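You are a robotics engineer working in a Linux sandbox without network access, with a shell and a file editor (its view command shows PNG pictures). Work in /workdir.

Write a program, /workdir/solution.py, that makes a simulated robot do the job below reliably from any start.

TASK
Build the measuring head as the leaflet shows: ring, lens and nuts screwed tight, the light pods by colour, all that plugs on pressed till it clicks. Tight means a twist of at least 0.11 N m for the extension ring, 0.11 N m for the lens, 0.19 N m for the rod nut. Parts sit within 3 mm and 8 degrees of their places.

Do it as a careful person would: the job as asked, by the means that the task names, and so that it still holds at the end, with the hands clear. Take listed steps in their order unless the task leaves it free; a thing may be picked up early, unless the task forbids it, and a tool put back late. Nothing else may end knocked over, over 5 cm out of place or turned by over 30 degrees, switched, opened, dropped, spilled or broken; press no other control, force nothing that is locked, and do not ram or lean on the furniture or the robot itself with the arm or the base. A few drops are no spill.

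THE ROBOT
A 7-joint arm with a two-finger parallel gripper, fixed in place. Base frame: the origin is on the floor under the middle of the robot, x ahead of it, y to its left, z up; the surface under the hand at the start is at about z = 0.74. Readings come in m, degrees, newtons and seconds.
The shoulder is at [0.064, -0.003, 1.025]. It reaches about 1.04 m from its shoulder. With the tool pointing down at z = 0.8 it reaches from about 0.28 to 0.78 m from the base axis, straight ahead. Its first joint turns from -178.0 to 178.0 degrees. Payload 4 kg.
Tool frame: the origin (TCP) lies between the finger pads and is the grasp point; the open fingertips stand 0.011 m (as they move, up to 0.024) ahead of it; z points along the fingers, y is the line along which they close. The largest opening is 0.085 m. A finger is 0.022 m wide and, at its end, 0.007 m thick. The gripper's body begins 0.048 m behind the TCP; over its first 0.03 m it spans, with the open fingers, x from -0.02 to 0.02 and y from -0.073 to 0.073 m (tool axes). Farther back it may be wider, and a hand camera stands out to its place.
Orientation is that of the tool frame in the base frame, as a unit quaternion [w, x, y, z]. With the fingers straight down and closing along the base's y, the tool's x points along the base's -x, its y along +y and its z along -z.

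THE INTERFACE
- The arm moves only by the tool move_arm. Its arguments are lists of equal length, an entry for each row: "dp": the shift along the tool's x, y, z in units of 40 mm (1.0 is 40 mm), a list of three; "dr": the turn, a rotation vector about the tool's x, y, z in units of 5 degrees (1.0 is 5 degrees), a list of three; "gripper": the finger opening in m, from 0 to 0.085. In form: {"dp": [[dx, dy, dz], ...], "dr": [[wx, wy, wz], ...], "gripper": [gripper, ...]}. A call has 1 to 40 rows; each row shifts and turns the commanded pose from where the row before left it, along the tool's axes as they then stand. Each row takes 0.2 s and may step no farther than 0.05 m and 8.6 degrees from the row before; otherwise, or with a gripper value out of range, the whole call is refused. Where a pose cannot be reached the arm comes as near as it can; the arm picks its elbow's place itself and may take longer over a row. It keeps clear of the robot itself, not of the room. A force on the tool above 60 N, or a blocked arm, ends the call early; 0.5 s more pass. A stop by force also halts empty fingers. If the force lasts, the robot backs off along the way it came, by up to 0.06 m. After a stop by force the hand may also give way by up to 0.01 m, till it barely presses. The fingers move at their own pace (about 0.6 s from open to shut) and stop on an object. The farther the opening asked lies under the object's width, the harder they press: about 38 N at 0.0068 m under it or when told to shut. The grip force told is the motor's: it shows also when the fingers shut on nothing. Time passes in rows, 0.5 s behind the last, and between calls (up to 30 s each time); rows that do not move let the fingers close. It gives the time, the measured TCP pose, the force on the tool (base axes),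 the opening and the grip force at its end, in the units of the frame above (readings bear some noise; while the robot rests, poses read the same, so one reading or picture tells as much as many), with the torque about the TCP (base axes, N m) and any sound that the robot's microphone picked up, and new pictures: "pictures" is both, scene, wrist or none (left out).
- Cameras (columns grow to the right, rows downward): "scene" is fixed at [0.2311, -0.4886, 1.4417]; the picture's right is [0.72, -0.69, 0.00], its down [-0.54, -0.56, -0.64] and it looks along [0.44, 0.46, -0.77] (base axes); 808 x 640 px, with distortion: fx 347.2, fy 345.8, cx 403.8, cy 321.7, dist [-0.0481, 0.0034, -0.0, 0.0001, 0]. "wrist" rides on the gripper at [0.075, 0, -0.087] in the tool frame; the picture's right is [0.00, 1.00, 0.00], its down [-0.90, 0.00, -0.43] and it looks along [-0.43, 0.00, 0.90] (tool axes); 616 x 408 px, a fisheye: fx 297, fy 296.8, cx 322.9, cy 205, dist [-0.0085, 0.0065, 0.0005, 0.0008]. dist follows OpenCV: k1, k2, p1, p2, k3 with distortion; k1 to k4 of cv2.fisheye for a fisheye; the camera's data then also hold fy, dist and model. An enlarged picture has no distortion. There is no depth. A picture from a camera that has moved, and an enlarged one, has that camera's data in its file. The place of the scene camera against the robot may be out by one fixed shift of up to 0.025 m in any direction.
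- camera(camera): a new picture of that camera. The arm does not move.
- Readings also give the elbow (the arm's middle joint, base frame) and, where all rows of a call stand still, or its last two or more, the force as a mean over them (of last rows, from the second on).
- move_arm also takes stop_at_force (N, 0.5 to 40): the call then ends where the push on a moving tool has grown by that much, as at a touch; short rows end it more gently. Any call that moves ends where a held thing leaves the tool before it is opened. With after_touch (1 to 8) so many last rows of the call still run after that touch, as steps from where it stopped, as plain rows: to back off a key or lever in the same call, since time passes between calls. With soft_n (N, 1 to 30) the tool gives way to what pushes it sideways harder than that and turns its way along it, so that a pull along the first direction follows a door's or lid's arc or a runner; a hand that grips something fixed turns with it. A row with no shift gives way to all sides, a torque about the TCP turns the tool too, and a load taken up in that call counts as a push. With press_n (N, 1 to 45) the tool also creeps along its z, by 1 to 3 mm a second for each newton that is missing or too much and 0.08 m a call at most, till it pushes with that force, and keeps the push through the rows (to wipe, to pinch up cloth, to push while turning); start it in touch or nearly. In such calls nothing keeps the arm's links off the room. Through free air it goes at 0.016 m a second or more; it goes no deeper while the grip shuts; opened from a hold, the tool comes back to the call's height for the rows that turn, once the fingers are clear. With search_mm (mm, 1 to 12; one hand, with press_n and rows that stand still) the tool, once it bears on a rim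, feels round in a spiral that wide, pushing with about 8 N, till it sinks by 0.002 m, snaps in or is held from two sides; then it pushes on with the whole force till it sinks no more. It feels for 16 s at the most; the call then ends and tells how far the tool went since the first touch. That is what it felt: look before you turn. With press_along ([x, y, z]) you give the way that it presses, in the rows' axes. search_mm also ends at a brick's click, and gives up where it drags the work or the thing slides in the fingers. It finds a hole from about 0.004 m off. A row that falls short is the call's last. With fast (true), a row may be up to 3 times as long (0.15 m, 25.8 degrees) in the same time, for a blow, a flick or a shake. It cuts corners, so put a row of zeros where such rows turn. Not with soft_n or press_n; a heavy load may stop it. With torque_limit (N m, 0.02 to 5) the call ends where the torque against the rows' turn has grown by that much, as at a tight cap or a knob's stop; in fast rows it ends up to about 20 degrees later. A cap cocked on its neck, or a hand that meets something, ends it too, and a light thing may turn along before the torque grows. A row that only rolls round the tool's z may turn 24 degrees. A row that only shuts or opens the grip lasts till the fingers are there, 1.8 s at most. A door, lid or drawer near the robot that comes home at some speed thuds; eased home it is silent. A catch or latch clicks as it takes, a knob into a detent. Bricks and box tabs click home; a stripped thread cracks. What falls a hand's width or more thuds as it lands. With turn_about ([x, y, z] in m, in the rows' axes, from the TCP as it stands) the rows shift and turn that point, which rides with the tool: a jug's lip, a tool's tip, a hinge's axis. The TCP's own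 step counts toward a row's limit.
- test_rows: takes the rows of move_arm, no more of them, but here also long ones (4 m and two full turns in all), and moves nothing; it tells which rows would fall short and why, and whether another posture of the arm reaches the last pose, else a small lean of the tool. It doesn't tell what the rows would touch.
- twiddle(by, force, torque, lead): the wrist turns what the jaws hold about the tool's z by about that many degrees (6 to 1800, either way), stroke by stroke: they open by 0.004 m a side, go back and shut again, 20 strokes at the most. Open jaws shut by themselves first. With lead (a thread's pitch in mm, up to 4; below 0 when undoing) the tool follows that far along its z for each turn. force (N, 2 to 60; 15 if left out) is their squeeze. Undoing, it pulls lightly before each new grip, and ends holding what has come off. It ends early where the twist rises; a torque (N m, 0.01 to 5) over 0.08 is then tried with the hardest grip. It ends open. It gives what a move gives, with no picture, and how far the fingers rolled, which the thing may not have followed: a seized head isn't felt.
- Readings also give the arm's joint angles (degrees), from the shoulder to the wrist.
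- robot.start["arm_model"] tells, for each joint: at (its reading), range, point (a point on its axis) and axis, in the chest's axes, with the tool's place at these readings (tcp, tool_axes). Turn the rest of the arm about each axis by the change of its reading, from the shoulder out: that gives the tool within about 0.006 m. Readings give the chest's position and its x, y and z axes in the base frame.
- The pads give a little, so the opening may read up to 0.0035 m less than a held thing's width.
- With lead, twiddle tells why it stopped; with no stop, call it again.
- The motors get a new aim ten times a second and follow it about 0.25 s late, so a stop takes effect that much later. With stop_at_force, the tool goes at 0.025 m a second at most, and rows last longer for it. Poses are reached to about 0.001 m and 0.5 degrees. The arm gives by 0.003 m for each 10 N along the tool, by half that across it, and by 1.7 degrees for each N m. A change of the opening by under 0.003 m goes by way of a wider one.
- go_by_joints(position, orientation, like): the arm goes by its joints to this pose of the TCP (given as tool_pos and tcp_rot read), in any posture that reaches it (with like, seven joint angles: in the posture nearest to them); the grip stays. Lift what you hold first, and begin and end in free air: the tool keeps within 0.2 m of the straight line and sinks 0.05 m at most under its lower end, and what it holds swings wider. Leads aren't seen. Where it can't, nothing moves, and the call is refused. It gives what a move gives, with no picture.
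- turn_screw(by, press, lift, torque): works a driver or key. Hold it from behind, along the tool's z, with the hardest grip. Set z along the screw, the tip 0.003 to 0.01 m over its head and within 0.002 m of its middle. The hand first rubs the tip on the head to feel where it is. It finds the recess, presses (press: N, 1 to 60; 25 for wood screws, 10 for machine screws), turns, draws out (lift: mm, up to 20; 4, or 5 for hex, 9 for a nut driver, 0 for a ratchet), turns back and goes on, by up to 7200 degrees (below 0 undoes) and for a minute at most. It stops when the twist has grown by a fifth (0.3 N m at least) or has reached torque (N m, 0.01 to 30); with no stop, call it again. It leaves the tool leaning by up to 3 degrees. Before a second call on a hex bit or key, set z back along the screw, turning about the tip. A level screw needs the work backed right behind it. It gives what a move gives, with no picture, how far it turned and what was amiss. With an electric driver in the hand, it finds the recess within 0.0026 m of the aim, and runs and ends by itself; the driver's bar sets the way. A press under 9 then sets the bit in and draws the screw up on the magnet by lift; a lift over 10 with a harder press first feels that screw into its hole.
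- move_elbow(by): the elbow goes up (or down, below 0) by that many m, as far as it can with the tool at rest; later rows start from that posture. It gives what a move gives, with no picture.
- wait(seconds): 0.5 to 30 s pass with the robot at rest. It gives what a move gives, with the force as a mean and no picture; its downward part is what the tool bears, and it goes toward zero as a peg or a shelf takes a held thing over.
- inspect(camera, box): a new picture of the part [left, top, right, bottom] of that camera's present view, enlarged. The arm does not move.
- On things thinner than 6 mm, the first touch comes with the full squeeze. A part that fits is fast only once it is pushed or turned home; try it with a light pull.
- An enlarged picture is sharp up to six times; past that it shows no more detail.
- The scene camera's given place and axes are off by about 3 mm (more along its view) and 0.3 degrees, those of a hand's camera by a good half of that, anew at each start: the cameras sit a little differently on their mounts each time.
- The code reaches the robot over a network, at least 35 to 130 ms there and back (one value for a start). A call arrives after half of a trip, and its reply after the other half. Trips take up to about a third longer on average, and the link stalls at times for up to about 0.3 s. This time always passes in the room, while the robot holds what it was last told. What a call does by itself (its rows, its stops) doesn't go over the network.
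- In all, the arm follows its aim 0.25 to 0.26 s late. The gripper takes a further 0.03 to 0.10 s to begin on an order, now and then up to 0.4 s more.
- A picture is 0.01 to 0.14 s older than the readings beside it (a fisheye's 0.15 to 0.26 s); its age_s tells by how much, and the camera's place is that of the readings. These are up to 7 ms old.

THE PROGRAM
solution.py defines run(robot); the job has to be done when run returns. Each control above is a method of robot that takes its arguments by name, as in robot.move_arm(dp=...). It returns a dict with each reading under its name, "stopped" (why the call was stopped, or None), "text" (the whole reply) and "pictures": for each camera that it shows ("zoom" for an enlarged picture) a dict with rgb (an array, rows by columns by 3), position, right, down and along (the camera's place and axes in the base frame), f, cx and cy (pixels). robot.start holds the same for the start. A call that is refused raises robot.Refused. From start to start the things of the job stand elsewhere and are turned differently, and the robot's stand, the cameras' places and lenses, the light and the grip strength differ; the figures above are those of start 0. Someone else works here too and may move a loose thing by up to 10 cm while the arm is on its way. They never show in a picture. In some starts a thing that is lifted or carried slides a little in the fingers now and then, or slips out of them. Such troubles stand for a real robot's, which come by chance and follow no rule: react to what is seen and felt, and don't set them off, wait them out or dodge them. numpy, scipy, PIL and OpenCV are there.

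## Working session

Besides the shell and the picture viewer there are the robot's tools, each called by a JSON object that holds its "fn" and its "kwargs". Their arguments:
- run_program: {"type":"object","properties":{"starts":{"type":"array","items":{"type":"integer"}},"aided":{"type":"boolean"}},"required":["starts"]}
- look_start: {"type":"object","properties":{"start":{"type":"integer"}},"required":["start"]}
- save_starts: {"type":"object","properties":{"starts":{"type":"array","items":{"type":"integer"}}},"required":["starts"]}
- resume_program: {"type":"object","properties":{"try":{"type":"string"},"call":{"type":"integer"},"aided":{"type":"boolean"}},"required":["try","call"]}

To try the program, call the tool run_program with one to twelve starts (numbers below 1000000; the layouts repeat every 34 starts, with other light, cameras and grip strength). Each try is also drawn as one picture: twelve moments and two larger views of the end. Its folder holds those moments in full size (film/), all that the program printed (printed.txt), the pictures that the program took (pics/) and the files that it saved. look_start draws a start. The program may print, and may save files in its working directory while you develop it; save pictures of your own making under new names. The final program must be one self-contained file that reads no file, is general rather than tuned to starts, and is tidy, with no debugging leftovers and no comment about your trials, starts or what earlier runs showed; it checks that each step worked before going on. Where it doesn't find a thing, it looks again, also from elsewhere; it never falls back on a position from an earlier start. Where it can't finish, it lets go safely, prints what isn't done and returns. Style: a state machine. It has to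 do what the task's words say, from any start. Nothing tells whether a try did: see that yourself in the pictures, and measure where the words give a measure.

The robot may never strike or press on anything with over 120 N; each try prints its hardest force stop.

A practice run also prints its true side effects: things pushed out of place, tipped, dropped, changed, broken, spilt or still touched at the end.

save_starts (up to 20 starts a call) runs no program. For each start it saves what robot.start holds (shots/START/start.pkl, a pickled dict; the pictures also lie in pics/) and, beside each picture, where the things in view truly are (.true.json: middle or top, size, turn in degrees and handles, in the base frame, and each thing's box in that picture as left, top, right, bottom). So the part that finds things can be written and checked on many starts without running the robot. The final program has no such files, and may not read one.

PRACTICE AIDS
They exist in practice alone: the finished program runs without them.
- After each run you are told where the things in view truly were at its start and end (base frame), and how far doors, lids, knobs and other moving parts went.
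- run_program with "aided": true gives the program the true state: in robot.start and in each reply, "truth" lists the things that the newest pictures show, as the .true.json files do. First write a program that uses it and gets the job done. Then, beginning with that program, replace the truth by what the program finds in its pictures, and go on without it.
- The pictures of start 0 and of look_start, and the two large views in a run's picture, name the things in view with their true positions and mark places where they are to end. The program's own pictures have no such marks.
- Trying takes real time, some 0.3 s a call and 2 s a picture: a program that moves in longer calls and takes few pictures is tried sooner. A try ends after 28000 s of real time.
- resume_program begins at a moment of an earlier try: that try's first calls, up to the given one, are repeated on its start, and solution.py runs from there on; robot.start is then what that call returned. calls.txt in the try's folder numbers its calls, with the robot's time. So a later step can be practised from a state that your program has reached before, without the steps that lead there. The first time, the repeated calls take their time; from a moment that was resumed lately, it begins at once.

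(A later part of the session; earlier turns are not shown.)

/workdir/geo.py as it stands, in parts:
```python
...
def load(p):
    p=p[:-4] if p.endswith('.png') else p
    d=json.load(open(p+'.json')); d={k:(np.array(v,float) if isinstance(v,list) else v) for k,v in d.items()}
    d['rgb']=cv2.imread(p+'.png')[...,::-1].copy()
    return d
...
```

```bash
cd /workdir && cat src/g_bench.py src/h_plan.py
```

```text
# ---------------------------------------------------------------- what is known of the bench

class Bench:
    """Where the fixtures and the parts are."""
    SEARCH_ORDER = ("bridge", "camera", "lens", "filter", "driver", "nut", "ring", "laser", "red pod", "green pod",
                    "blue pod", "white pod", "tube")

    def __init__(self, plate, tint):
        self.plate, self.tint = plate, tint
        self.leaflet = self.rack = self.held = None
        self.loose, self.mounted, self.last_seen = [], [], {}
        self.refuted = []  # the kinds and points at which a close look has shown nothing
        self.fallen = set()  # the kinds of which a part has left the fingers and may lie anyhow

    def fixtures(self):
        known = [(PLATE, self.plate), (RACK, self.rack), *((t.part.shape, t.pose) for t in self.mounted)]
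        if self.leaflet is not None:
            known.append(((LEAFLET,), self.leaflet @ LEAFLET_LEAN))
        return [(shape, pose) for shape, pose in known if pose is not None]

    def supports(self):
        """The flat tops that parts can rest on, from the highest down, each with its pose."""
        tops = [(t.part.body, t.pose) for t in self.mounted if t.kind == "bridge"]
        tops += [(PLATE_SLAB[0], self.plate), (RACK_SLAB[0], self.rack), (BENCH, self.plate)]
        return [(top, pose) for top, pose in tops if pose is not None]

    def admits(self, points):
        """Which points lie over the bench, but not under the leaflet."""
        return (over(BENCH, self.plate, points) < -12) & (over(LEAFLET_STAND, self.leaflet, points) > 4)

    def missing(self):
        """The kinds of which not all parts are accounted for."""
        kinds = [t.kind for t in self.loose + self.mounted + [self.held] if t]
        return [kind for kind, part in PARTS.items() if kinds.count(kind) < part.count]

    def shade(self, view):
        """Notes in a view what the fixtures hide."""
        for shape, pose in self.fixtures():
            view.blind(shape, pose, 6.0 if LEAFLET in shape else 1.0)
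        return view

    def prepare(self, view):
        """Makes a view ready for finding loose parts in it."""
        view.maps = colour_maps(self.shade(view), self.tint)
        if self.held:
            view.blind(self.held.part.shape, self.held.pose, 2.0)
        return view

    def footholds(self, kind, view):
        """The points on the supports near which the view has the colour of this kind."""
        part = PARTS[kind]
        supports = [(top, pose) for top, pose in self.supports()[-1 if kind == "bridge" else 0:] if top.colour != part.key]

        def admits(pixels):
            return np.any([view.open_to(pixels, pose[2, 3] + top.z1 + 3, lambda points: over(top, pose, points) < margin)
                           for top, pose in supports for margin in [-12 if top is BENCH else 3]], 0)

        for pixel in spots(view, part.key, bounds(part.shape).width, 0.1, admits):
            for top, pose in supports:
                level = pose[2, 3] + top.z1
                point = np.array([*view.on_level(pixel, level + min(middle_of(part.shape)[2], 20))[:2], level])
                if over(top, pose, point) < 8:
                    yield point
                if over(top, pose, point) < -8:
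                    break

    def search_rack(self, views):
        """Finds the rack and the tubes on it, by which it is told from other grey slabs."""
        for rack in find_racks(views, self.admits) if self.rack is None else [self.rack]:
            tubes = racked_tubes(rack, views)
            if tubes:
                self.rack = rack
                self.adopt(tubes, 0.42, [self.shade(view) for view in views])
                break

    def candidates(self, kind, views, rests):
        """The things of this kind that the views may show, at rest in one of these ways."""
        things = [thing for view in views for point in self.footholds(kind, view)
                  for thing in guesses(kind, point, view, rests)]
        for (top, pose), view in product(self.supports(), views) if kind in self.fallen else ():
            if top.colour == PARTS[kind].key and view.inside(view.project(apply(pose, top.skin(30)))).mean() > 0.1:
                things += outlined(kind, top, pose, view, rests)
        return things

    def search(self, views):
        """Looks for the missing parts in these views: first for plain upright ones, then for all.

        Spare finds are kept too, till a nearer look tells which are true."""
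        if "tube" in self.missing():
            self.search_rack(views)
        found = []
        for least, count in ((0.42, 1), (0.25, 4)):
            for kind in self.SEARCH_ORDER:
                if kind in self.missing():
                    things = self.candidates(kind, views, rests_of(PARTS[kind])[:count])
                    self.adopt(things, least, views)
                    found += things
        self.adopt(found, 0.45, views, spare=True)

    def identify(self, kind, point, views):
        """Takes the pose that views from several sides bear out best for a part near a point, if there is one."""
        part, found = PARTS[kind], [(0.0, 0.0, None)]
        plain = self.candidates(kind, views, rests_of(part))
        plain += racked_tubes(self.rack, views) if kind == "tube" and self.rack is not None else []
        fits = [(1.0, *measure_resting(thing, *views)) for thing in plain
                if np.linalg.norm(thing.middle - point) < 30 + radius_of(part.shape)]
        for weight, pose, share in fits + [(0.9, *trial) for trial in tumbled(part, point, views, self.supports())]:
            sunk = -min(top.distance(apply(inverse(at) @ pose, skin_of(part.shape))).min() for top, at in self.supports())
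            if sunk < 2.5 and self.admits(apply(pose, middle_of(part.shape))):
                colour = np.mean([best_by_colour(part.shape, pose, view, 0)[0] for view in views])
                found.append((weight * share * max(colour, 0.65 * (part.key == "grey")), share, pose))
        merit, share, pose = max(found, key=lambda trial: trial[0])
        if share > 0.48 and merit > 0.35:
            self.loose.append(Thing(kind, pose, examined=True))
        else:
            self.refuted.append((kind, point))

    def lead(self, kind, view):
        """The point where the view has most of this kind's colour that nothing known accounts for, or None."""
        part = PARTS[kind]
        known = self.fixtures() + [(thing.part.shape, thing.pose) for thing in self.loose]

        def admits(pixels):
            alike = [view.cast([solid for solid in shape if solid.colour in (part.key, "")], pose, pixels, 2.0)[1]
                     for shape, pose in known]
            past_hand = lookup(view.cover, pixels / view.COARSE) > 160
            return (np.max(alike, 0) < 0) & past_hand & self.admits(view.on_level(pixels, TABLE))

        for pixel in spots(view, part.key, bounds(part.shape).width, 0.15, admits):
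            depth = min(lookup(view.cover, pixel / view.COARSE), view.depth(view.on_level(pixel, TABLE)))
            point = view.eye + view.rays(pixel) * (depth - 12)
            if not self.is_refuted(kind, point):
                return point
        return None

    def is_refuted(self, kind, point):
        return any(np.linalg.norm(point - place) < 20 for other, place in self.refuted if other == kind)

    def has_room(self, thing):
        """Whether a thing can be there: on the bench, and neither in another one nor on a fitting or a seat's ring."""
        foot = np.array([*thing.middle[:2], lowest(thing.part.shape, thing.pose)])
        fittings = [(solid, self.plate) for solid in PLATE_TABS + PLATE_FITTINGS]
        fittings += [(Disc(8, 9, 16, "", x, y), t.pose) for t in self.mounted if t.kind == "bridge" for x, y in POD_PINS]
        return (self.admits(foot) and not any(overlap(thing, other) for other in self.loose + self.mounted)
                and all(solid.distance(apply(inverse(pose), foot + [0, 0, 2])) > 2 for solid, pose in fittings))

    def adopt(self, things, least, views, spare=False):
        """Takes the best of these things: as many as are missing, or with spare all that have room."""
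        for thing in sorted(things, key=lambda thing: -thing.score):
            wanted = spare or thing.kind in self.missing()
            if wanted and thing.score > least and not self.is_refuted(thing.kind, thing.middle) and self.has_room(thing):
                self.loose.append(thing)
                for view in views:
                    view.blind(thing.part.shape, thing.pose, 2.5)

    def forget(self, thing):
        self.loose.remove(thing)
        self.last_seen[thing.kind] = thing.middle

    def refresh(self, view):
        """Checks the loose parts that a view shows, and looks for those that are missing."""
        self.prepare(view)
        for thing in sorted(self.loose, key=lambda thing: view.depth(thing.middle)):
            shape = thing.part.shape
            if view.shows(apply(thing.pose, skin_of(shape))).mean() > 0.9 and view.scale(thing.middle) > 1:
                pose = snap(shape, thing.pose, view, 4.5, 5 if thing.has_yaw else 0)
                thing.score = max(judged(thing.kind, pose, view).score, edge_score(shape, pose, view) - 0.15)
                if thing.score < 0.22:
                    self.forget(thing)
                    continue
                thing.pose = pose
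            view.blind(shape, thing.pose, 2.0)
        self.search([view])


# ---------------------------------------------------------------- planning grasps and ways

GAP = 4.5  # between each open pad and the part
PLAY = 9.0  # that shut fingers go before they meet the thing that they shove
TILTS = (0, 10, 15, 20, 25, 30, 37, 45, 53, 60)
OFF_CENTRE = (0, 4, 7, 10, 14, 18)  # how far a part in a tight place may sit from the pads' middle


@lru_cache(maxsize=1)
def leaflet_skin():
    """Points round the leaflet, with a margin, and under its side edges, where its stand is."""
    sheet = apply(LEAFLET_LEAN, bounds((LEAFLET,), 7.0).skin(11))
    sides = sheet[np.abs(sheet[:, 0]) > LEAFLET.length / 2]
    return np.vstack([sheet] + [sides - [0, 0, drop] for drop in range(15, 260, 15)])


class Room:
    """What the hand and its load have to keep clear of."""

    def __init__(self, bench, without=(), slack=0.0):
        self.plate, self.slack = bench.plate, slack
        known = [(shape, pose) for shape, pose in bench.fixtures() if LEAFLET not in shape]
        known += [(t.part.shape, t.pose) for t in bench.loose if t not in without]
        known += [((replace(t.part.body, z0=-70),), t.pose) for t in bench.mounted if t.kind == "bridge"]
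        points = np.vstack([apply(bench.leaflet, leaflet_skin())] + [apply(pose, skin_of(shape)) for shape, pose in known])
        self.points = points[points[:, 2] > TABLE + 1.5]

    def clearance(self, shape, pose, most):
        """The distance of a shape from all things and from the wall, up to the most that matters."""
        box = apply(pose, bounds(shape).corners())
        points = self.points[((self.points > box.min(0) - most) & (self.points < box.max(0) + most)).all(1)]
        points = apply(inverse(pose), points)
        wall = WALL - apply(inverse(self.plate) @ pose, corners_of(shape))[:, 1].max()
        return min([most, wall] + [solid.distance(points).min() for solid in solids(shape) if len(points)])

    def is_free(self, tool, carried, margin):
        """Whether the shapes that go with the tool are well above the table and clear of all things."""
        return all(lowest(shape, tool @ held) > TABLE + 56 + margin and self.clearance(shape, tool @ held, margin) >= margin
                   for shape, held in carried)

    def way_up(self, tool, carried, least=0):
        """Poses from the tool's straight up to where it is free to travel."""
        poses = [tool]
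        for lift in range(10, 400, 10):
            if lift > least and self.is_free(poses[-1], carried, 22):
                break
            poses.append(within_reach(shift(z=lift) @ tool))
        return poses

    def route(self, start, goal, carried, extra=0.0):
        """The lowest free way from a station to a pose, both in free air."""
        end = polar(goal)
        for z in [*np.arange(max(start[2], end[2]) + extra, 1110, 30), max(start[2], 1110)]:
            for most in (1000, 620, 500, 400):
                stations = [np.array([at[0], min(at[1], away), z, *at[3:]])
                            for at, away in ((start, 1000), (start, most), (end, most), (end, 1000))]
                if all(self.is_free(pose, carried, 16) for pose in curve(*stations)):
                    return curve(start, *stations, end)
        return curve(start, *stations, end)

    def hand_cost(self, tool, opening, lift):
        """How awkward a pose is for the hand, which comes down to it from this high. Infinite if it cannot."""
        shape = hand_shape(round(opening))
        if (not reachable(tool) or not reachable(shift(z=lift) @ tool) or lowest(shape[4:], tool) < TABLE + 6 - 3 * self.slack
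                or self.clearance(shape, tool, 2) < 1.8 - self.slack):
            return np.inf
        return abs(polar(tool)[3]) / 60 - self.clearance(shape, shift(z=6) @ tool, 9)

    def free_spots(self, shape, near, lane=()):
        """Roomy points on the table, some near the robot and some farther out, to set a part down on."""
        grid = apply(self.plate, [[x, y, 0] for x in range(-520, 521, 20) for y in range(-200, 301, 20)])
        away = np.hypot(*(grid - SHOULDER)[:, :2].T)
        space = cKDTree(np.vstack([self.points, *lane])[:, :2]).query(grid[:, :2])[0] - radius_of(shape)
        fine = (away > 340) & (away < 640) & (space > 20) & (over(BENCH, self.plate, grid) < -radius_of(shape) - 45)
        merit = np.minimum(space, 65) - 0.04 * np.linalg.norm(grid - near, axis=1) - 0.1 * np.abs(away - 480)
        found = []
        for point in grid[fine][np.argsort(-merit[fine])]:
            alike = [other for other in found if (radius(other) > 540) == (radius(point) > 540)]
            if len(alike) < 3 and all(np.linalg.norm(point - other) > 60 for other in alike):
                found.append(point)
        return found


@dataclass
class Grasp:
    """How a thing is taken, and what for: to mount it, to stand or lay it on the table, or just to pluck it out."""
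    thing: Thing
    tool: np.ndarray
    held: np.ndarray  # the part's pose in the tool frame
    width: float
    opening: float
    purpose: str
    lane: tuple = ()  # points to keep away from when it is set down
    tries: int = 0  # how often it has been set onto its seat in this grasp
    mishaps: int = 0


@dataclass
class Shove:
    """How a thing that cannot be taken where it is gets moved with the shut fingers."""
    thing: Thing
    tool: np.ndarray
    way: np.ndarray
    opening: float = 0.0


@lru_cache(maxsize=2000)
def pad_places(kind, axes, floors):
    """The part's width between the pads and, for each way off centre, its pose in the tool frame with most of the
    pads on it.

    axes is the part's rotation in the tool frame. floors holds pairs of an upward direction (tool x and z) and
    the height above the part's lowest point that the fingertips keep; the present one comes first."""
    body = PARTS[kind].body
    local = np.eye(4)
    local[:3, :3] = Rotation.from_matrix(np.reshape(axes, (3, 3))).as_matrix()
    local = local @ shift(z=-(body.z0 + body.z1) / 2)
    corners = apply(local, body.corners())
    width = np.ptp(corners[:, 1])
    across = np.cross([0, 1, 0], local[:3, 2])
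    half = 3.0 if isinstance(body, Disc) else np.ptp(corners @ across) / 2
    face = np.array([a * across + b * (body.z1 - body.z0) * local[:3, 2]
                     for a in np.linspace(-half, half, int(half / 2) + 4) for b in np.linspace(-0.48, 0.48, 12)])[:, ::2]
    tips = np.stack(np.meshgrid(np.arange(-30, 30.1), np.arange(-30, 30, 0.5)), -1).reshape(-1, 2)
    for up, floor in floors:
        foot = (apply(local, corners_of(PARTS[kind].shape))[:, ::2] @ up).min()
        tips = tips[tips @ up - 11 * abs(up[0]) >= foot + floor - 0.01]
    offsets = face - tips[:, None]
    covered = ramp(np.abs(offsets[..., 0]), 11, 9) * ramp(np.abs(offsets[..., 1] + 18.5), 18.5, 17.5)
    share = covered.mean(1)
    if width > WIDEST - 2 * GAP or share.max(initial=0) < 0.01:
        return width, {}
    level = np.array([floors[0][0][1], -floors[0][0][0]])
    centre = covered @ face / (covered.sum(1, keepdims=True) + 1e-9)
    merit = np.log(share + 1e-9) - 0.02 * np.abs(centre @ level) - 0.004 * np.abs(centre - tips)[:, 0] - 0.001 * tips[:, 1]
    best, places = merit.argmax(), {}
    for off in (side * size for size in OFF_CENTRE for side in (-1, 1)):
        fits = (np.abs((tips - tips[best]) @ level - off) < 0.6) & (share > 0.55 * share[best])
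        if fits.any():
            x, z = tips[fits][merit[fits].argmax()]
            places[off] = shift(-x, 0, fingertip(width) - z) @ local
    return width, places


def closing_yaws(thing, plate):
    """The tool's yaws at which the pads close on the sides of a thing."""
    axes = thing.pose[:3, :3].T
    if thing.part.period:
        ways = [np.cross(axis, [0, 0, 1]) for axis in axes[:2] if abs(axis[2]) < np.abs(axes[:2, 2]).min() + 0.05]
    elif abs(axes[2, 2]) < 0.997:
        ways = axes[2:]
    else:
        return yaw_of(plate) + np.arange(0, 360, 15)
    return [np.degrees(np.arctan2(way[1], way[0])) + side for way in ways for side in (0, 180)]


def squared(thing, closing):
    """The pose that a thing takes between pads that close along this direction."""
    middle = shift(*middle_of(thing.part.shape))
    centre = thing.pose @ middle
    if not thing.part.period:
        centre = centre @ turn(z=np.degrees(np.arctan2(-closing @ centre[:3, 0], closing @ centre[:3, 1])))
    way = closing @ centre[:3, :3]
    return centre @ turn(*np.degrees(np.cross(np.round(way), way))) @ inverse(middle)


def grasps(thing, purpose, yaws, tilt, off):
    """The grasps at these yaws, so tilted and so far off centre, that can serve the purpose."""
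    part = thing.part
    for yaw in yaws:
        turned = turn(z=yaw) @ DOWN @ turn(y=tilt)
        pose = squared(thing, turned[:3, 1])
        axes = turned[:3, :3].T @ pose[:3, :3]
        up, floor = axes[::2, 2], 2.5 if thing.lying else part.floor
        if purpose == "lay":
            up, floor = np.array([up[1], -up[0]]) * np.sign(up[0] + 1e-9), 2.5
        if -up[1] > np.cos(np.radians(tilt_allowed(part, purpose) + 1)):
            floors = tuple((tuple(np.round(u, 3)), f) for u, f in ((turned[2, :3:2], min(part.floor, 2.5)), (up, floor)))
            width, places = pad_places(thing.kind, tuple(np.round(axes, 3).flat), floors)
            for held in (places[side] for side in {off, -off} & set(places)):
                yield Grasp(thing, pose @ inverse(held), held, width, width + 2 * GAP, purpose)


def tilt_allowed(part, purpose):
    return {"slide": 26, "plug": 3, "screw": 1}[part.joint] if purpose == "mount" else 60


def goals_for(part, purpose, seat, spots):
    """The poses in which a part may be put down, in groups by preference."""
    if purpose == "mount":
        return [[seat @ turn(z=yaw) for yaw in range(0, 360, part.period or 15)]]
    if purpose == "stand":
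        return [[standing(*spot, yaw) for yaw in range(0, 360, 20)] for spot in spots]
    return [[resting(part.shape, ON_END @ turn(z=spin), azimuth(spot) + side, spot)
             for side in (-90, 90) for spin in range(0, 360, 90)] for spot in spots]


def best_goal(room, grasp, goals):
    """The goal at which the hand has most room, or None. A part is laid only where it can be stood up next."""
    part = grasp.thing.part
    lift = part.entry + 40 if grasp.purpose == "mount" else 90
    for group in goals:
        tools = [(goal @ inverse(grasp.held), goal) for goal in group]
        costs = [(room.hand_cost(tool, grasp.opening, lift), goal) for tool, goal in tools
                 if tilt_of(tool) < tilt_allowed(part, grasp.purpose) + 2 and abs(tool[2, 1]) < 0.2]
        for cost, goal in sorted(costs, key=lambda pair: pair[0])[:2]:
            if np.isfinite(cost) and (grasp.purpose != "lay" or aside_grasp(room, Thing(grasp.thing.kind, goal), ["stand"])):
                return goal
    return None


def best_grasp(room, thing, purpose, goals=None):
    """The plainest grasp that has room, both where the thing is and at one of the goals. Else None."""
    yaws = closing_yaws(thing, room.plate)
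    plainest = 45 if thing.lying == (purpose != "lay") and lean_of(thing.pose) > 45 else 0
    heavy = thing.kind == "bridge" and not plainest
    styles = [(size, off) for size in TILTS for off in OFF_CENTRE
              if not (heavy and size > 25) and not (off and (heavy or purpose == "mount"))]
    placeable = {}
    for size, off in sorted(styles, key=lambda style: abs(style[0] - plainest) + 2.2 * style[1]):
        options = [(room.hand_cost(grasp.tool, grasp.opening, 90), grasp)
                   for tilt in {size, -size} for grasp in grasps(thing, purpose, yaws, tilt, off)]
        for cost, grasp in sorted(options, key=lambda pair: pair[0]):
            key = np.round(grasp.held, 2).tobytes()
            if np.isfinite(cost) and key not in placeable:
                placeable[key] = goals is None or best_goal(room, grasp, goals) is not None
            if np.isfinite(cost) and placeable[key]:
                return grasp
    return None


def aside_grasp(room, thing, purposes=("stand", "lay"), lane=()):
    """A grasp that brings a thing to a free spot: upright, or else a step nearer to that. Else None."""
    spots = room.free_spots(thing.part.shape, thing.middle, lane)
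    for purpose in purposes[:2 if lean_of(thing.pose) > 45 else 1]:
        grasp = best_grasp(room, thing, purpose, goals_for(thing.part, purpose, None, spots))
        if grasp:
            return replace(grasp, lane=lane)
    return None


def plan_aside(bench, things, lane=()):
    """A grasp that brings the first possible of these things to a free spot."""
    return next(filter(None, (aside_grasp(Room(bench, [thing]), thing, lane=lane) for thing in things)), None)


def plucks(thing):
    """Grasps, each with its cost, that may turn a thing a little as the pads close, or that hold only some of it."""
    body = thing.part.body
    skin, centre = apply(thing.pose, skin_of(thing.part.shape, 2.0)), apply(thing.pose, middle_of((body,)))
    for yaw in range(0, 360, 10):
        closing = heading(yaw + 90)
        way = np.abs(closing @ thing.pose[:3, :3])
        skew = np.degrees(np.arccos(way.max() if thing.part.period else max(way[2], np.hypot(*way[:2]) - 1e-9)))
        pose = squared(thing, closing)
        sides = apply(pose, skin_of((body,), 2.0))
        aside = np.abs((sides - sides.mean(0)) @ closing)
        sides, width = sides[aside > aside.max() - 0.4], np.ptp(sides @ closing)
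        for tilt, off, rise in product(range(-45, 46, 15), range(-12, 13, 6), range(-12, 25, 3)) if skew < 28 else ():
            tip = shift(*centre + off * heading(yaw) + [0, 0, rise]) @ turn(z=yaw) @ DOWN @ turn(y=tilt)
            touched, between = ((points - tip[:3, 3]) @ tip[:3, :3] for points in (sides, skin))
            share = np.mean((np.abs(touched[:, 0]) < 10) & (np.abs(touched[:, 2] + 19) < 17))
            between = between[(np.abs(between[:, 0]) < 14) & (between[:, 2] < 3), 1]
            if share > min(0.2, 6 / radius_of(thing.part.shape)) and np.ptp(between) < WIDEST - 6:
                tool = tip @ shift(0, (between.min() + between.max()) / 2, -fingertip(width))
                yield (skew / 25 + abs(tilt) / 60 + abs(off) / 30 - np.log(share),
                       Grasp(thing, tool, inverse(tool) @ pose, width, np.ptp(between) + 6, "pluck"))


def plan_pluck(bench, things):
    """Any grasp that gets one of these things out of a tight place, however it then hangs in the fingers."""
    room = Room(bench)
    for thing in things:
        others = Room(bench, [thing])
        for _, grasp in sorted(plucks(thing), key=lambda pair: pair[0]):
            shut = hand_shape(round(grasp.width))
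            if (lowest(shut, grasp.tool) > TABLE + 1.5 and others.clearance(shut, grasp.tool, 1) > 0.5
                    and np.isfinite(room.hand_cost(grasp.tool, grasp.opening, 90))):
                return grasp
    return None


def in_the_way(bench, shape, poses, margin, but):
    """The loose things, but for one, that are near a shape at any of these poses."""
    def distance(thing, pose):
        points = apply(inverse(pose) @ thing.pose, skin_of(thing.part.shape))
        return min(solid.distance(points).min() for solid in solids(shape))
    return [thing for thing in bench.loose if thing is not but and min(distance(thing, pose) for pose in poses) < margin]


def make_room(bench, grasp):
    """A grasp that takes away one of the loose things that are in the way of another grasp."""
    shape = hand_shape(round(grasp.opening))
    blockers = in_the_way(bench, shape, [grasp.tool], 3, grasp.thing)
    return plan_aside(bench, blockers, (apply(grasp.tool, corners_of(shape)),))


def shoving_tools(thing, angle):
    """Poses for the shut fingers to move a thing towards this angle: in the bridge's middle hole, or behind a part."""
    if thing.kind == "bridge":
        low = shift(*thing.pose[:3, 3] + 3 * heading(angle) + [0, 0, 2.5]) @ turn(z=angle + 180) @ DOWN
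        return [low @ turn(y=tilt) @ shift(11, 0, -fingertip(0)) for tilt in TILTS[:-1]]
    skin = apply(thing.pose, skin_of(thing.part.shape))
    behind = thing.middle + heading(angle) * ((skin - thing.middle) @ heading(angle)).min()
    behind[2] = skin[:, 2].min() + 3
    return [shift(*behind - heading(angle) * (PLAY + (7 if side % 180 else 11)) + [0, 0, 11 * abs(np.sin(np.radians(tilt)))])
            @ turn(z=angle + side) @ DOWN @ turn(y=tilt) @ shift(z=-fingertip(0))
            for tilt in (0, 15, -15, 30, -30) for side in (90, 270, 0, 180)]


def shoving_lanes(bench, thing, angles):
    """The straight ways to where a thing could be taken: each with its cost, angle, poses and loose things in the way."""
    shape, fixed = thing.part.shape, Room(bench, bench.loose)
    least = fixed.clearance(shape, thing.pose, 10) - 1.0
    pitch = 15 if thing.kind == "bridge" else 8
    level = standing(*thing.pose[:2, 3], lowest(shape, thing.pose), yaw_of(thing.pose))
    settling = inverse(thing.pose) @ level if lean_of(thing.pose) < 45 else np.eye(4)
    for angle in angles:
        poses = [thing.pose]
        while len(poses) < 1.6 * pitch:
            poses.append(shift(*pitch * heading(angle)) @ poses[-1])
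            if fixed.clearance(shape, poses[-1], 10) < least or not bench.admits(apply(poses[-1], corners_of(shape))).all():
                break
            if len(poses) > 3 and any_grasp(fixed, replace(thing, pose=poses[-3] @ settling)):
                blockers = in_the_way(bench, shape, poses[1:], 10, thing)
                yield len(blockers) + len(poses) / 20, angle, poses, blockers
                break


def plan_shove(bench, thing):
    """Moves a thing to where it can be taken, if possible towards the robot; first clears the lane."""
    room = Room(bench, [thing])
    for swerves in (np.arange(-60, 61, 15), np.arange(75, 286, 15)):
        for _, angle, poses, blockers in sorted(shoving_lanes(bench, thing, azimuth(thing.middle) + 180 + swerves)):
            if blockers:
                task = plan_aside(bench, blockers, tuple(apply(pose, skin_of(thing.part.shape)) for pose in poses))
            else:
                way = (poses[-1] - poses[0])[:3, 3] + PLAY * heading(angle)
                task = next((Shove(thing, tool, way) for tool in shoving_tools(thing, angle) if all(
                    np.isfinite(room.hand_cost(shift(*k * way) @ tool, 0, 70)) for k in np.linspace(0, 1, 5))), None)
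            if task:
                return task
    return None


def any_grasp(room, thing):
    """A grasp of use for a thing, wherever it may go next. Else None."""
    if lean_of(thing.pose) < 45:
        return best_grasp(room, thing, "mount" if thing.kind == "bridge" else "stand")
    return best_grasp(room, thing, "stand") or best_grasp(room, thing, "lay")


def next_task(bench, kind, seat):
    """What to take hold of next to get a part of this kind onto its seat. None if nothing helps."""
    things = sorted((thing for thing in bench.loose if thing.kind == kind), key=lambda thing: gap(thing.pose, seat))
    if not things:
        return None
    strays = [t for t in bench.loose if t is not things[0] and over(PLATE_SLAB[0], bench.plate, t.middle) < 0]
    task = plan_aside(bench, strays) or plan_pluck(bench, strays)
    for thing in things:
        task = task or best_grasp(Room(bench, [thing]), thing, "mount", goals_for(thing.part, "mount", seat, ()))
    if task:
        return task
    fixed, seated = Room(bench, bench.loose), Thing(kind, seat)
    if not best_grasp(Room(bench, things[:1]), seated, "mount"):
        grasp = best_grasp(fixed, seated, "mount")
        return grasp and make_room(bench, grasp)
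    task = plan_aside(bench, things)
    for thing in things:
        grasp = None if task else any_grasp(fixed, thing)
        task = task or grasp and make_room(bench, grasp) or plan_pluck(bench, [thing]) or plan_shove(bench, thing)
    return task
```

```bash
cd /workdir && for r in 027_start174 024_start103 024_start107 024_start131 021_start70 021_start73; do echo == $r; grep -B4 -A2 "'pop'" runs/$r/log.txt | cut -c1-210; done
```

```text
== 027_start174
  505 c198  CHECK  e6
  507 c200      measure_seated pic72 off [-0.08  0.25  0.74] share 0.82 TRUE-EST [-0.  -0.2  0.2] tilt 0 yaw -174.0
  518 c202  GRASP laser pluck r433 az-28 z778 roll-102 tilt45 e1
  529 c204      measure_resting pic74 laser moved [0.78 0.85] share 0.58 TRUE-EST [-1.8 -1.   0.1] tilt 90 yaw -148.0
  532 c206      move_arm {}  F [0.62, -6.92, 5.59] w 22.3 30.2 {'heard': 'pop'}
  532 c206  DROP_OFF  e1
  534 c208      move_arm {}  F [-0.1, -0.6, -0.6] w 0.0 22.8 {'stopped': 'stopped in row 3: the held thing left the tool; the commanded pose is now the measured one', 'stopped in row 3': 'the held thing left th
== 024_start103
  264 c128  CARRY  e3
  269 c131      measure_held pic51 change [-0.07  0.32 -0.26] turn [0.08 0.63 0.  ] share 0.76 TRUE-EST [-0.4  0.4 -0.5] tilt 1 yaw -10.0
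  269 c132  INSERT ring roll0 tilt2 j[60, 43, 28, 84, -22, 57, 18] e3
  273 c135      measure_held pic53 change [ 0.1   0.07 -0.13] turn [0.12 0.3  0.  ] share 0.75 TRUE-EST [-0.1  0.2 -0.6] tilt 1 yaw -9.0
  275 c136      move_arm {'press_n': 5.0} off [0.6 0.2 3.2] F [-0.9, -0.75, 3.34] w 31.9 26.9 {'heard': 'pop'}
  275 c136  SCREW  e3
  338 c137      twiddle {'by': 1800, 'force': 15, 'torque': 0.2, 'lead': 1.0} off [ 0.2 -0.7  2.5] F [0.05, -0.12, -0.24] w 47.8 0.1 {'fingers rolled': 920.0, 'strokes': 6}
== 024_start107
  734 c308  INSERT filter roll6 tilt0 j[20, 40, -31, 89, 23, 58, -13] e5
  738 c311      measure_held pic100 change [-0.05  0.01  0.09] turn [ 0.01 -0.11  0.  ] share 0.63 TRUE-EST [-0.8 -0.6  1. ] tilt 180 yaw 57.0
  739 c312      move_arm {'press_n': 7.655999999999999} off [0.8 0.4 4.6] F [-0.74, -1.0, 5.26] w 31.2 31.8 
  741 c313      move_arm {'press_n': 13.397999999999998} off [0.8 0.7 4.2] F [-1.26, -1.94, 12.38] w 31.2 32.3 
  758 c314      move_arm {'press_n': 19.139999999999997, 'search_mm': 3} off [1.4 1.9 4.3] F [-0.01, -1.93, 8.01] w 30.9 31.7 {'the tool went since the first touch': [0.0006, 0.0012, 0.0001], 'heard': 'pop'}
  759 c315      move_arm {'press_n': 19.139999999999997} off [1.9 2.  2.6] F [-2.16, -1.3, 16.28] w 30.9 31.7 
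  761 c316      move_arm {'press_n': 1.5} off [1.2 1.7 2.9] F [0.34, -0.17, 6.37] w 30.9 31.4 
== 024_start131
  567 c213  INSERT filter roll7 tilt0 j[32, 36, -11, 90, 8, 55, 0] e3
  575 c221      measure_held pic75 change [-0.   -0.    0.03] turn [-0.01  0.36  0.  ] share 0.74 TRUE-EST [-0.2  0.2  0.7] tilt 179 yaw 40.0
  577 c222      move_arm {'press_n': 6.672000000000001} off [0.1 0.6 4.8] F [-0.71, -0.54, 4.52] w 32.2 27.4 
  578 c223      move_arm {'press_n': 11.675999999999998} off [0.3 0.5 4.7] F [-1.5, -1.31, 11.1] w 32.2 28.0 
  595 c224      move_arm {'press_n': 16.68, 'search_mm': 3} off [-0.2  1.5  3. ] F [0.32, -1.65, 7.83] w 31.2 27.8 {'the tool went since the first touch': [-0.0003, 0.0011, -0.0019], 'heard': 'pop'}
  596 c225      move_arm {'press_n': 16.68} off [0.5 1.7 2.1] F [-0.58, -3.45, 15.09] w 31.2 28.2 
  598 c226      move_arm {'press_n': 1.5} off [-0.4  1.7  2.8] F [1.08, -1.7, 5.38] w 31.2 27.5 
== 021_start70
  150 c83   DROP ring at [-0. -0. 76.]
  154 c84       move_arm {} off [ 0.  -0.3  7.6] F [-0.38, 0.17, 0.04] w 31.7 39.9 {'stopped': 'INJECTED DROP'}
  154 c84     STOPPED in insert INJECTED DROP [ 489.6 -198.   815.9] [-16.7, 38.5, 12.5, 98.9, -11.1, 44.3, 4.4]
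  154 c84   RECOVER  e1
  156 c86       move_arm {} off [ 0.2  0.3 48.3] F [-0.1, 0.6, 0.3] w 0.1 23.7 {'heard': 'pop'}
  156 c86   DROP_OFF  e2
  157 c87       move_arm {} off [ 0.   0.3 47.7] F [0.53, -0.41, -0.22] w 0.1 23.8 {'stopped': 'stopped in row 2: the held thing left the tool; the commanded pose is now the measured one', 'stopped in row 2': '
== 021_start73
  153 c91   DROP ring at [-0. -0. 74.]
  155 c92       move_arm {} off [-0.2 -0.   6.5] F [0.23, -0.42, 0.18] w 31.8 42.8 {'stopped': 'INJECTED DROP'}
  155 c92     STOPPED in insert INJECTED DROP [451.1 312.8 813.7] [29.9, 42.2, -14.1, 92.7, 13.1, 46.9, -4.7]
  155 c92   RECOVER  e1
  157 c94       move_arm {} off [-1.9  0.4 46.8] F [-0.1, -0.2, -0.8] w 31.8 42.9 {'heard': 'pop'}
  157 c94   CARRY  e2
  159 c96       measure_held pic36 change [-0.32  0.05  4.14] turn [-0.01  0.48 -0.  ] share 0.73 TRUE-EST [-0.1  0.1  0.2] tilt 1 yaw -136.0
```

```bash
cd /workdir && grep -n "" runs/027_start174/log.txt | sed -n '/ 4[5-9][0-9] c1/,/ 7[0-4][0-9] c2/p' | cut -c1-230 | head -90; ls runs/027_start174 | head -20
```

```text
78:  455 c165  GRASP laser stand r693 az7 z782 roll83 tilt0 e5
79:  462 c167      measure_resting pic63 laser moved [-0.08  0.39] share 0.72 TRUE-EST [-0.3 -0.5  0.2] tilt 0 yaw -59.0
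80:  466 c170  CARRY  e5
81:  471 c173      measure_held pic64 change [-0.68 -0.18 -0.17] turn [-0.32  0.33  0.02] share 0.88 TRUE-EST [ 0.5 -0.1  0.4] tilt 1 yaw -129.0
82:  471 c174  SET_DOWN laser roll-3 tilt0 j[15, 37, -13, 92, 10, 52, -12] e5
83:  477 c176      move_arm {'press_n': 4.0} off [1.2 0.6 0.3] F [-0.76, -0.4, 2.25] w 13.9 29.3 
84:  478 c177      move_arm {'press_n': 1.5} off [1.2 0.6 0.3] F [-0.27, 0.08, 1.68] w 13.7 29.7 
85:  481 c180  CHOOSE  e5
86:  481 c180  APPROACH  e5
87:  483 c182  GRASP laser mount r491 az23 z782 roll7 tilt0 e6
88:  486 c184      measure_resting pic68 laser moved [ 0.01 -0.24] share 0.72 TRUE-EST [ 0.2 -0.4  0.2] tilt 0 yaw -129.0
89:  490 c187  CARRY  e6
90:  495 c190      measure_held pic69 change [-0.22 -0.23  0.34] turn [0.28 0.69 0.  ] share 0.94 TRUE-EST [ 0.4 -0.3  0. ] tilt 1 yaw -174.0
91:  495 c191  INSERT laser roll-1 tilt1 j[-16, 26, -2, 112, 1, 42, -2] e6
92:  499 c194      measure_held pic71 change [-0.18 -0.03  0.32] turn [-0.02  0.25  0.  ] share 0.90 TRUE-EST [ 0.5 -0.2  0.7] tilt 0 yaw -174.0
93:  501 c195      move_arm {'press_n': 7.104000000000001} off [-0.8  0.1  2. ] F [-0.89, 0.21, 3.97] w 13.7 30.1 
94:  503 c196      move_arm {'press_n': 12.432} off [-0.9  0.2 -0.7] F [-2.94, 0.39, 10.54] w 13.7 30.1 {'heard': 'snap'}
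95:  504 c197      move_arm {'press_n': 1.5} off [-0.9  0.2 -0.7] F [-2.47, -0.59, 2.67] w 13.7 29.8 
96:  505 c198  CHECK  e6
97:  507 c200      measure_seated pic72 off [-0.08  0.25  0.74] share 0.82 TRUE-EST [-0.  -0.2  0.2] tilt 0 yaw -174.0
98:  518 c202  GRASP laser pluck r433 az-28 z778 roll-102 tilt45 e1
99:  529 c204      measure_resting pic74 laser moved [0.78 0.85] share 0.58 TRUE-EST [-1.8 -1.   0.1] tilt 90 yaw -148.0
100:  532 c206      move_arm {}  F [0.62, -6.92, 5.59] w 22.3 30.2 {'heard': 'pop'}
101:  532 c206  DROP_OFF  e1
102:  534 c208      move_arm {}  F [-0.1, -0.6, -0.6] w 0.0 22.8 {'stopped': 'stopped in row 3: the held thing left the tool; the commanded pose is now the measured one', 'stopped in row 3': 'the held thing left the tool; the comm
103:  534 c208    STOPPED in drop_off stopped in row 3: the held thing left the tool; the commanded pose is now the measured one [ 444.9 -211.6  788.1] [-54.1, 49.3, 4.9, 107.9, -59.5, 56.8, -24.0]
104:  534 c208  RECOVER  e2
105:  536 c210  CHOOSE  e3
106:  536 c210  SEARCH laser e3
107:  541 c213      truth pic75 laser [([-52.0, -46.0, 33.0], 0), ([47.0, -36.0, 19.0], 90)]
108:  541 c213      pic75 new [('laser', [30.0, -48.0, 19.0], 90, 0.47)] gone [] missing []
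109:  541 c213  EXAMINE laser e3
110:  551 c219      identify pic78 laser lead [ 47. -36.  19.] [([47.0, -35.0, 19.0], 90, 'TRUE-EST [-0.4  0.1  0.1] tilt 90 yaw -144.0')]
111:  551 c219  CHOOSE  e3
112:  551 c219  APPROACH  e3
113:  568 c221  GRASP laser lay r456 az-27 z779 roll-27 tilt0 e4
114:  572 c223      measure_resting pic80 laser moved [-0.05  0.  ] share 0.64 TRUE-EST [-0.4  0.1  0.1] tilt 90 yaw -144.0
115:  575 c225  CARRY  e4
116:  581 c228      measure_held pic81 change [-0.57 -0.18  0.54] turn [ 0.03  0.16 -0.08] share 0.87 TRUE-EST [-0.3 -0.1  0.4] tilt 90 yaw -152.0
117:  581 c229  SET_DOWN laser roll-88 tilt0 j[24, 36, 0, 96, 0, 48, -88] e4
118:  587 c231      move_arm {'press_n': 4.0} off [-0.1  0.5 -0.7] F [-0.62, -0.17, 2.29] w 13.8 29.9 
119:  588 c232      move_arm {'press_n': 1.5} off [ 0.   0.6 -0.7] F [-0.62, 0.05, 1.93] w 13.8 30.0 
120:  591 c235  CHOOSE  e4
121:  591 c235  APPROACH  e4
122:  598 c237  GRASP laser stand r480 az24 z769 roll92 tilt37 e5
123:  602 c239      measure_resting pic85 laser moved [ 0.13 -0.34] share 0.73 TRUE-EST [ 0.3 -0.3  0.1] tilt 90 yaw -154.0
124:  605 c241  CARRY  e5
125:  613 c244      measure_held pic86 change [-0.71 -0.35 -0.14] turn [ 0.29  1.05 -0.27] share 0.71 TRUE-EST [ 0.4  0.  -1.1] tilt 1 yaw 128.0
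126:  613 c245  SET_DOWN laser roll-64 tilt53 j[-7, 66, -25, 59, -16, 94, -47] e5
127:  618 c247      move_arm {'press_n': 4.0} off [-0.6  0.4  1.1] F [-0.2, -0.35, 2.57] w 13.6 29.9 
128:  620 c248      move_arm {'press_n': 1.5} off [-0.6  0.5  1.2] F [-0.53, -0.43, 2.54] w 13.6 29.3 
129:  623 c251  CHOOSE  e5
130:  623 c251  APPROACH  e5
131:  627 c253  GRASP laser mount r480 az26 z782 roll3 tilt0 e6
132:  630 c255      measure_resting pic90 laser moved [ 0.17 -0.47] share 0.72 TRUE-EST [0.3 0.  0.2] tilt 0 yaw 128.0
133:  633 c257  CARRY  e6
134:  639 c260      measure_held pic91 change [ 0.03 -0.18  0.93] turn [-0.1   0.33  0.  ] share 0.88 TRUE-EST [-0.  -0.3  0.4] tilt 0 yaw 99.0
135:  639 c261  INSERT laser roll27 tilt0 j[-42, 32, -22, 104, 15, 48, 13] e6
136:  644 c264      measure_held pic93 change [-0.29 -0.01  0.46] turn [-0.01  0.27 -0.  ] share 0.91 TRUE-EST [ 0.7 -0.6  0.3] tilt 1 yaw 99.0
137:  646 c265      move_arm {'press_n': 7.247999999999999} off [-0.6 -0.5  0. ] F [-0.41, -0.37, 1.35] w 13.5 30.3 {'heard': 'snap'}
138:  647 c266      move_arm {'press_n': 1.5} off [-0.6 -0.5  0. ] F [-0.46, -0.29, 1.12] w 13.5 29.8 
139:  648 c267  CHECK  e6
140:  650 c269      measure_seated pic94 off [-0.08  0.19  1.16] share 0.78 TRUE-EST [ 0.2 -0.2  0.2] tilt 0 yaw 99.0
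141:  653 c271  GRASP tube mount r516 az4 z823 roll-4 tilt0 e1
142:  656 c273      measure_resting pic96 tube moved [-0.69 -0.1 ] share 0.69 TRUE-EST [0.2 0.1 0. ] tilt 0 yaw -59.0
143:  662 c278      measure_held pic97 change [ 0.3  -0.03  0.05] turn [-0.48  0.55  0.01] share 0.86 TRUE-EST [ 0.1 -0.7  0.1] tilt 1 yaw -73.0
144:  662 c279  INSERT tube roll-6 tilt0 j[-23, 26, -21, 96, 10, 60, -16] e1
145:  664 c281      measure_held pic99 change [ 0.01 -0.01  0.01] turn [-0.09  0.03  0.  ] share 0.91 TRUE-EST [ 0.1 -0.6  0.1] tilt 1 yaw -74.0
146:  670 c283      move_arm {'press_n': 4.0} off [ 0.1  0.  -0.2] F [-0.44, 0.12, 2.24] w 16.1 29.4 
147:  671 c284      move_arm {'press_n': 1.5} off [-0.  -0.1 -0.2] F [-0.28, -0.03, 1.82] w 16.1 30.2 
148:  674 c287      measure_seated pic100 off [-0.   -0.31 -0.68] share 0.64 TRUE-EST [-0.1 -0.1  0. ] tilt 0 yaw -74.0
149:  677 c289  GRASP tube mount r496 az9 z823 roll6 tilt0 e1
150:  680 c291      measure_resting pic102 tube moved [-0.09  0.42] share 0.78 TRUE-EST [-0.4 -0.2  0. ] tilt 0 yaw -59.0
151:  687 c296      measure_held pic103 change [-0.35 -0.12  0.01] turn [-0.34 -0.12  0.  ] share 0.82 TRUE-EST [ 0.2 -0.7 -0.4] tilt 1 yaw -104.0
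152:  687 c297  INSERT tube roll-2 tilt0 j[-37, 32, -14, 86, 8, 64, -9] e1
153:  689 c299      measure_held pic105 change [-0.08  0.01  0.09] turn [-0.07 -0.03  0.  ] share 0.87 TRUE-EST [-0.6 -0.   0.2] tilt 0 yaw -104.0
154:  695 c301      move_arm {'press_n': 4.0} off [0.5 0.7 0. ] F [-2.07, -2.98, 2.14] w 15.5 29.8 
155:  696 c302      move_arm {'press_n': 1.5} off [0.5 0.7 0. ] F [-2.14, -3.0, 1.58] w 15.5 29.5 
156:  699 c305      measure_seated pic106 off [ 0.04 -0.32 -0.3 ] share 0.67 TRUE-EST [ 0.2 -0.1  0. ] tilt 0 yaw -104.0
157:  705 c307  GRASP bridge mount r736 az-45 z764 roll-65 tilt20 e1
158:  708 c309      measure_resting pic108 bridge moved [-0.3  -1.48] share 0.84 TRUE-EST [-0.3  0.   0. ] tilt 0 yaw 70.0
159:  721 c314      measure_held pic109 change [-0.56 -0.31  0.1 ] turn [ 0.   -0.31 -0.03] share 0.93 TRUE-EST [-0.2 -0.5  0. ] tilt 0 yaw -90.0
160:  721 c315  INSERT bridge roll109 tilt20 j[-59, 47, -50, 89, 17, 65, 100] e1
161:  724 c318      measure_held pic111 change [-0.05 -0.07  0.1 ] turn [-0.06  0.01  0.05] share 0.95 TRUE-EST [ 0.2 -0.6  0.4] tilt 0 yaw -90.0
162:  727 c320      move_arm {'press_n': 4.0} off [-0.3  0.5 -0.1] F [-0.4, -0.25, 0.86] w 57.9 29.8 
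163:  729 c321      move_arm {'press_n': 1.5} off [-0.4  0.5  0. ] F [-0.53, 0.11, -0.73] w 57.9 29.4 
164:  731 c324      measure_seated pic112 off [-0.78 -1.22 -1.07] share 0.77 TRUE-EST [-0.9 -0.1  0. ] tilt 4 yaw -90.0
165:  736 c326  GRASP nut mount r551 az-25 z768 roll25 tilt0 e1
166:  739 c328      measure_resting pic114 nut moved [-0.01 -0.28] share 0.84 TRUE-EST [ 0.  -0.  -0.2] tilt 0 yaw -74.0
167:  748 c335      measure_held pic115 change [-0.42 -0.06 -0.24] turn [ 0.06  0.17 -0.  ] share 0.95 TRUE-EST [ 0.8 -0.1  0.3] tilt 1 yaw -90.0
calls.txt
film
film.png
log.txt
pics
printed.txt
record.pkl
solution.py
```

```bash
cd /workdir && cat > q1.py <<'E'
import pickle,sys,numpy as np
for run,lo,hi in (('027_start174',190,300),('024_start103',100,160),('024_start107',300,340),('024_start131',205,240),('021_start73',80,130)):
    try: R=pickle.load(open(f'runs/{run}/record.pkl','rb'))
    except Exception as e: print(run,e); continue
    print(run); last=None
    for r in R:
        if lo<=r['call']<=hi:
            s=[(t['name'][:9],[round(1000*c,1) for c in t['centre']],t['tilt']) for t in r['truth'] if t['name'] in('camera','light driver')]
            if s!=last: print(' ',r['call'],r['state'],s)
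            last=s
E
python q1.py | cut -c1-200; sed -n 200,208p runs/027_start174/calls.txt | cut -c1-200
```

```text
027_start174
  190 carry [('camera', [490.0, -148.0, 767.0], 0), ('light dri', [444.0, -148.0, 761.0], 0)]
024_start103
  100 grasp [('camera', [451.0, 383.0, 767.0], 0), ('light dri', [436.0, 488.0, 749.0], 0)]
024_start107
  301 grasp [('camera', [451.0, 313.0, 767.0], 0), ('light dri', [58.0, 487.0, 749.0], 0)]
024_start131
  205 approach [('camera', [451.0, 313.0, 767.0], 0), ('light dri', [360.0, 239.0, 749.0], 0)]
021_start73
  84 carry [('camera', [451.0, 313.0, 767.0], 0), ('light dri', [58.0, 487.0, 749.0], 0)]
  96 carry [('camera', [455.0, 313.0, 811.0], 1), ('light dri', [58.0, 487.0, 749.0], 0)]
  99 carry [('camera', [449.0, 313.0, 816.0], 0), ('light dri', [58.0, 487.0, 749.0], 0)]
  100 carry [('camera', [449.0, 312.0, 816.0], 0), ('light dri', [58.0, 487.0, 749.0], 0)]
  105 carry [('camera', [454.0, 315.0, 814.0], 0), ('light dri', [58.0, 487.0, 749.0], 0)]
  109 insert [('camera', [451.0, 313.0, 770.0], 0), ('light dri', [58.0, 487.0, 749.0], 0)]
  114 check [('camera', [451.0, 312.0, 768.0], 0), ('light dri', [58.0, 487.0, 749.0], 0)]
200 506.8 s inspect
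201 517.9 s move_arm
202 518.0 s inspect
203 528.6 s move_arm
204 528.7 s inspect
205 530.3 s move_arm
206 531.5 s move_arm
207 532.7 s move_arm
208 533.9 s move_arm
```

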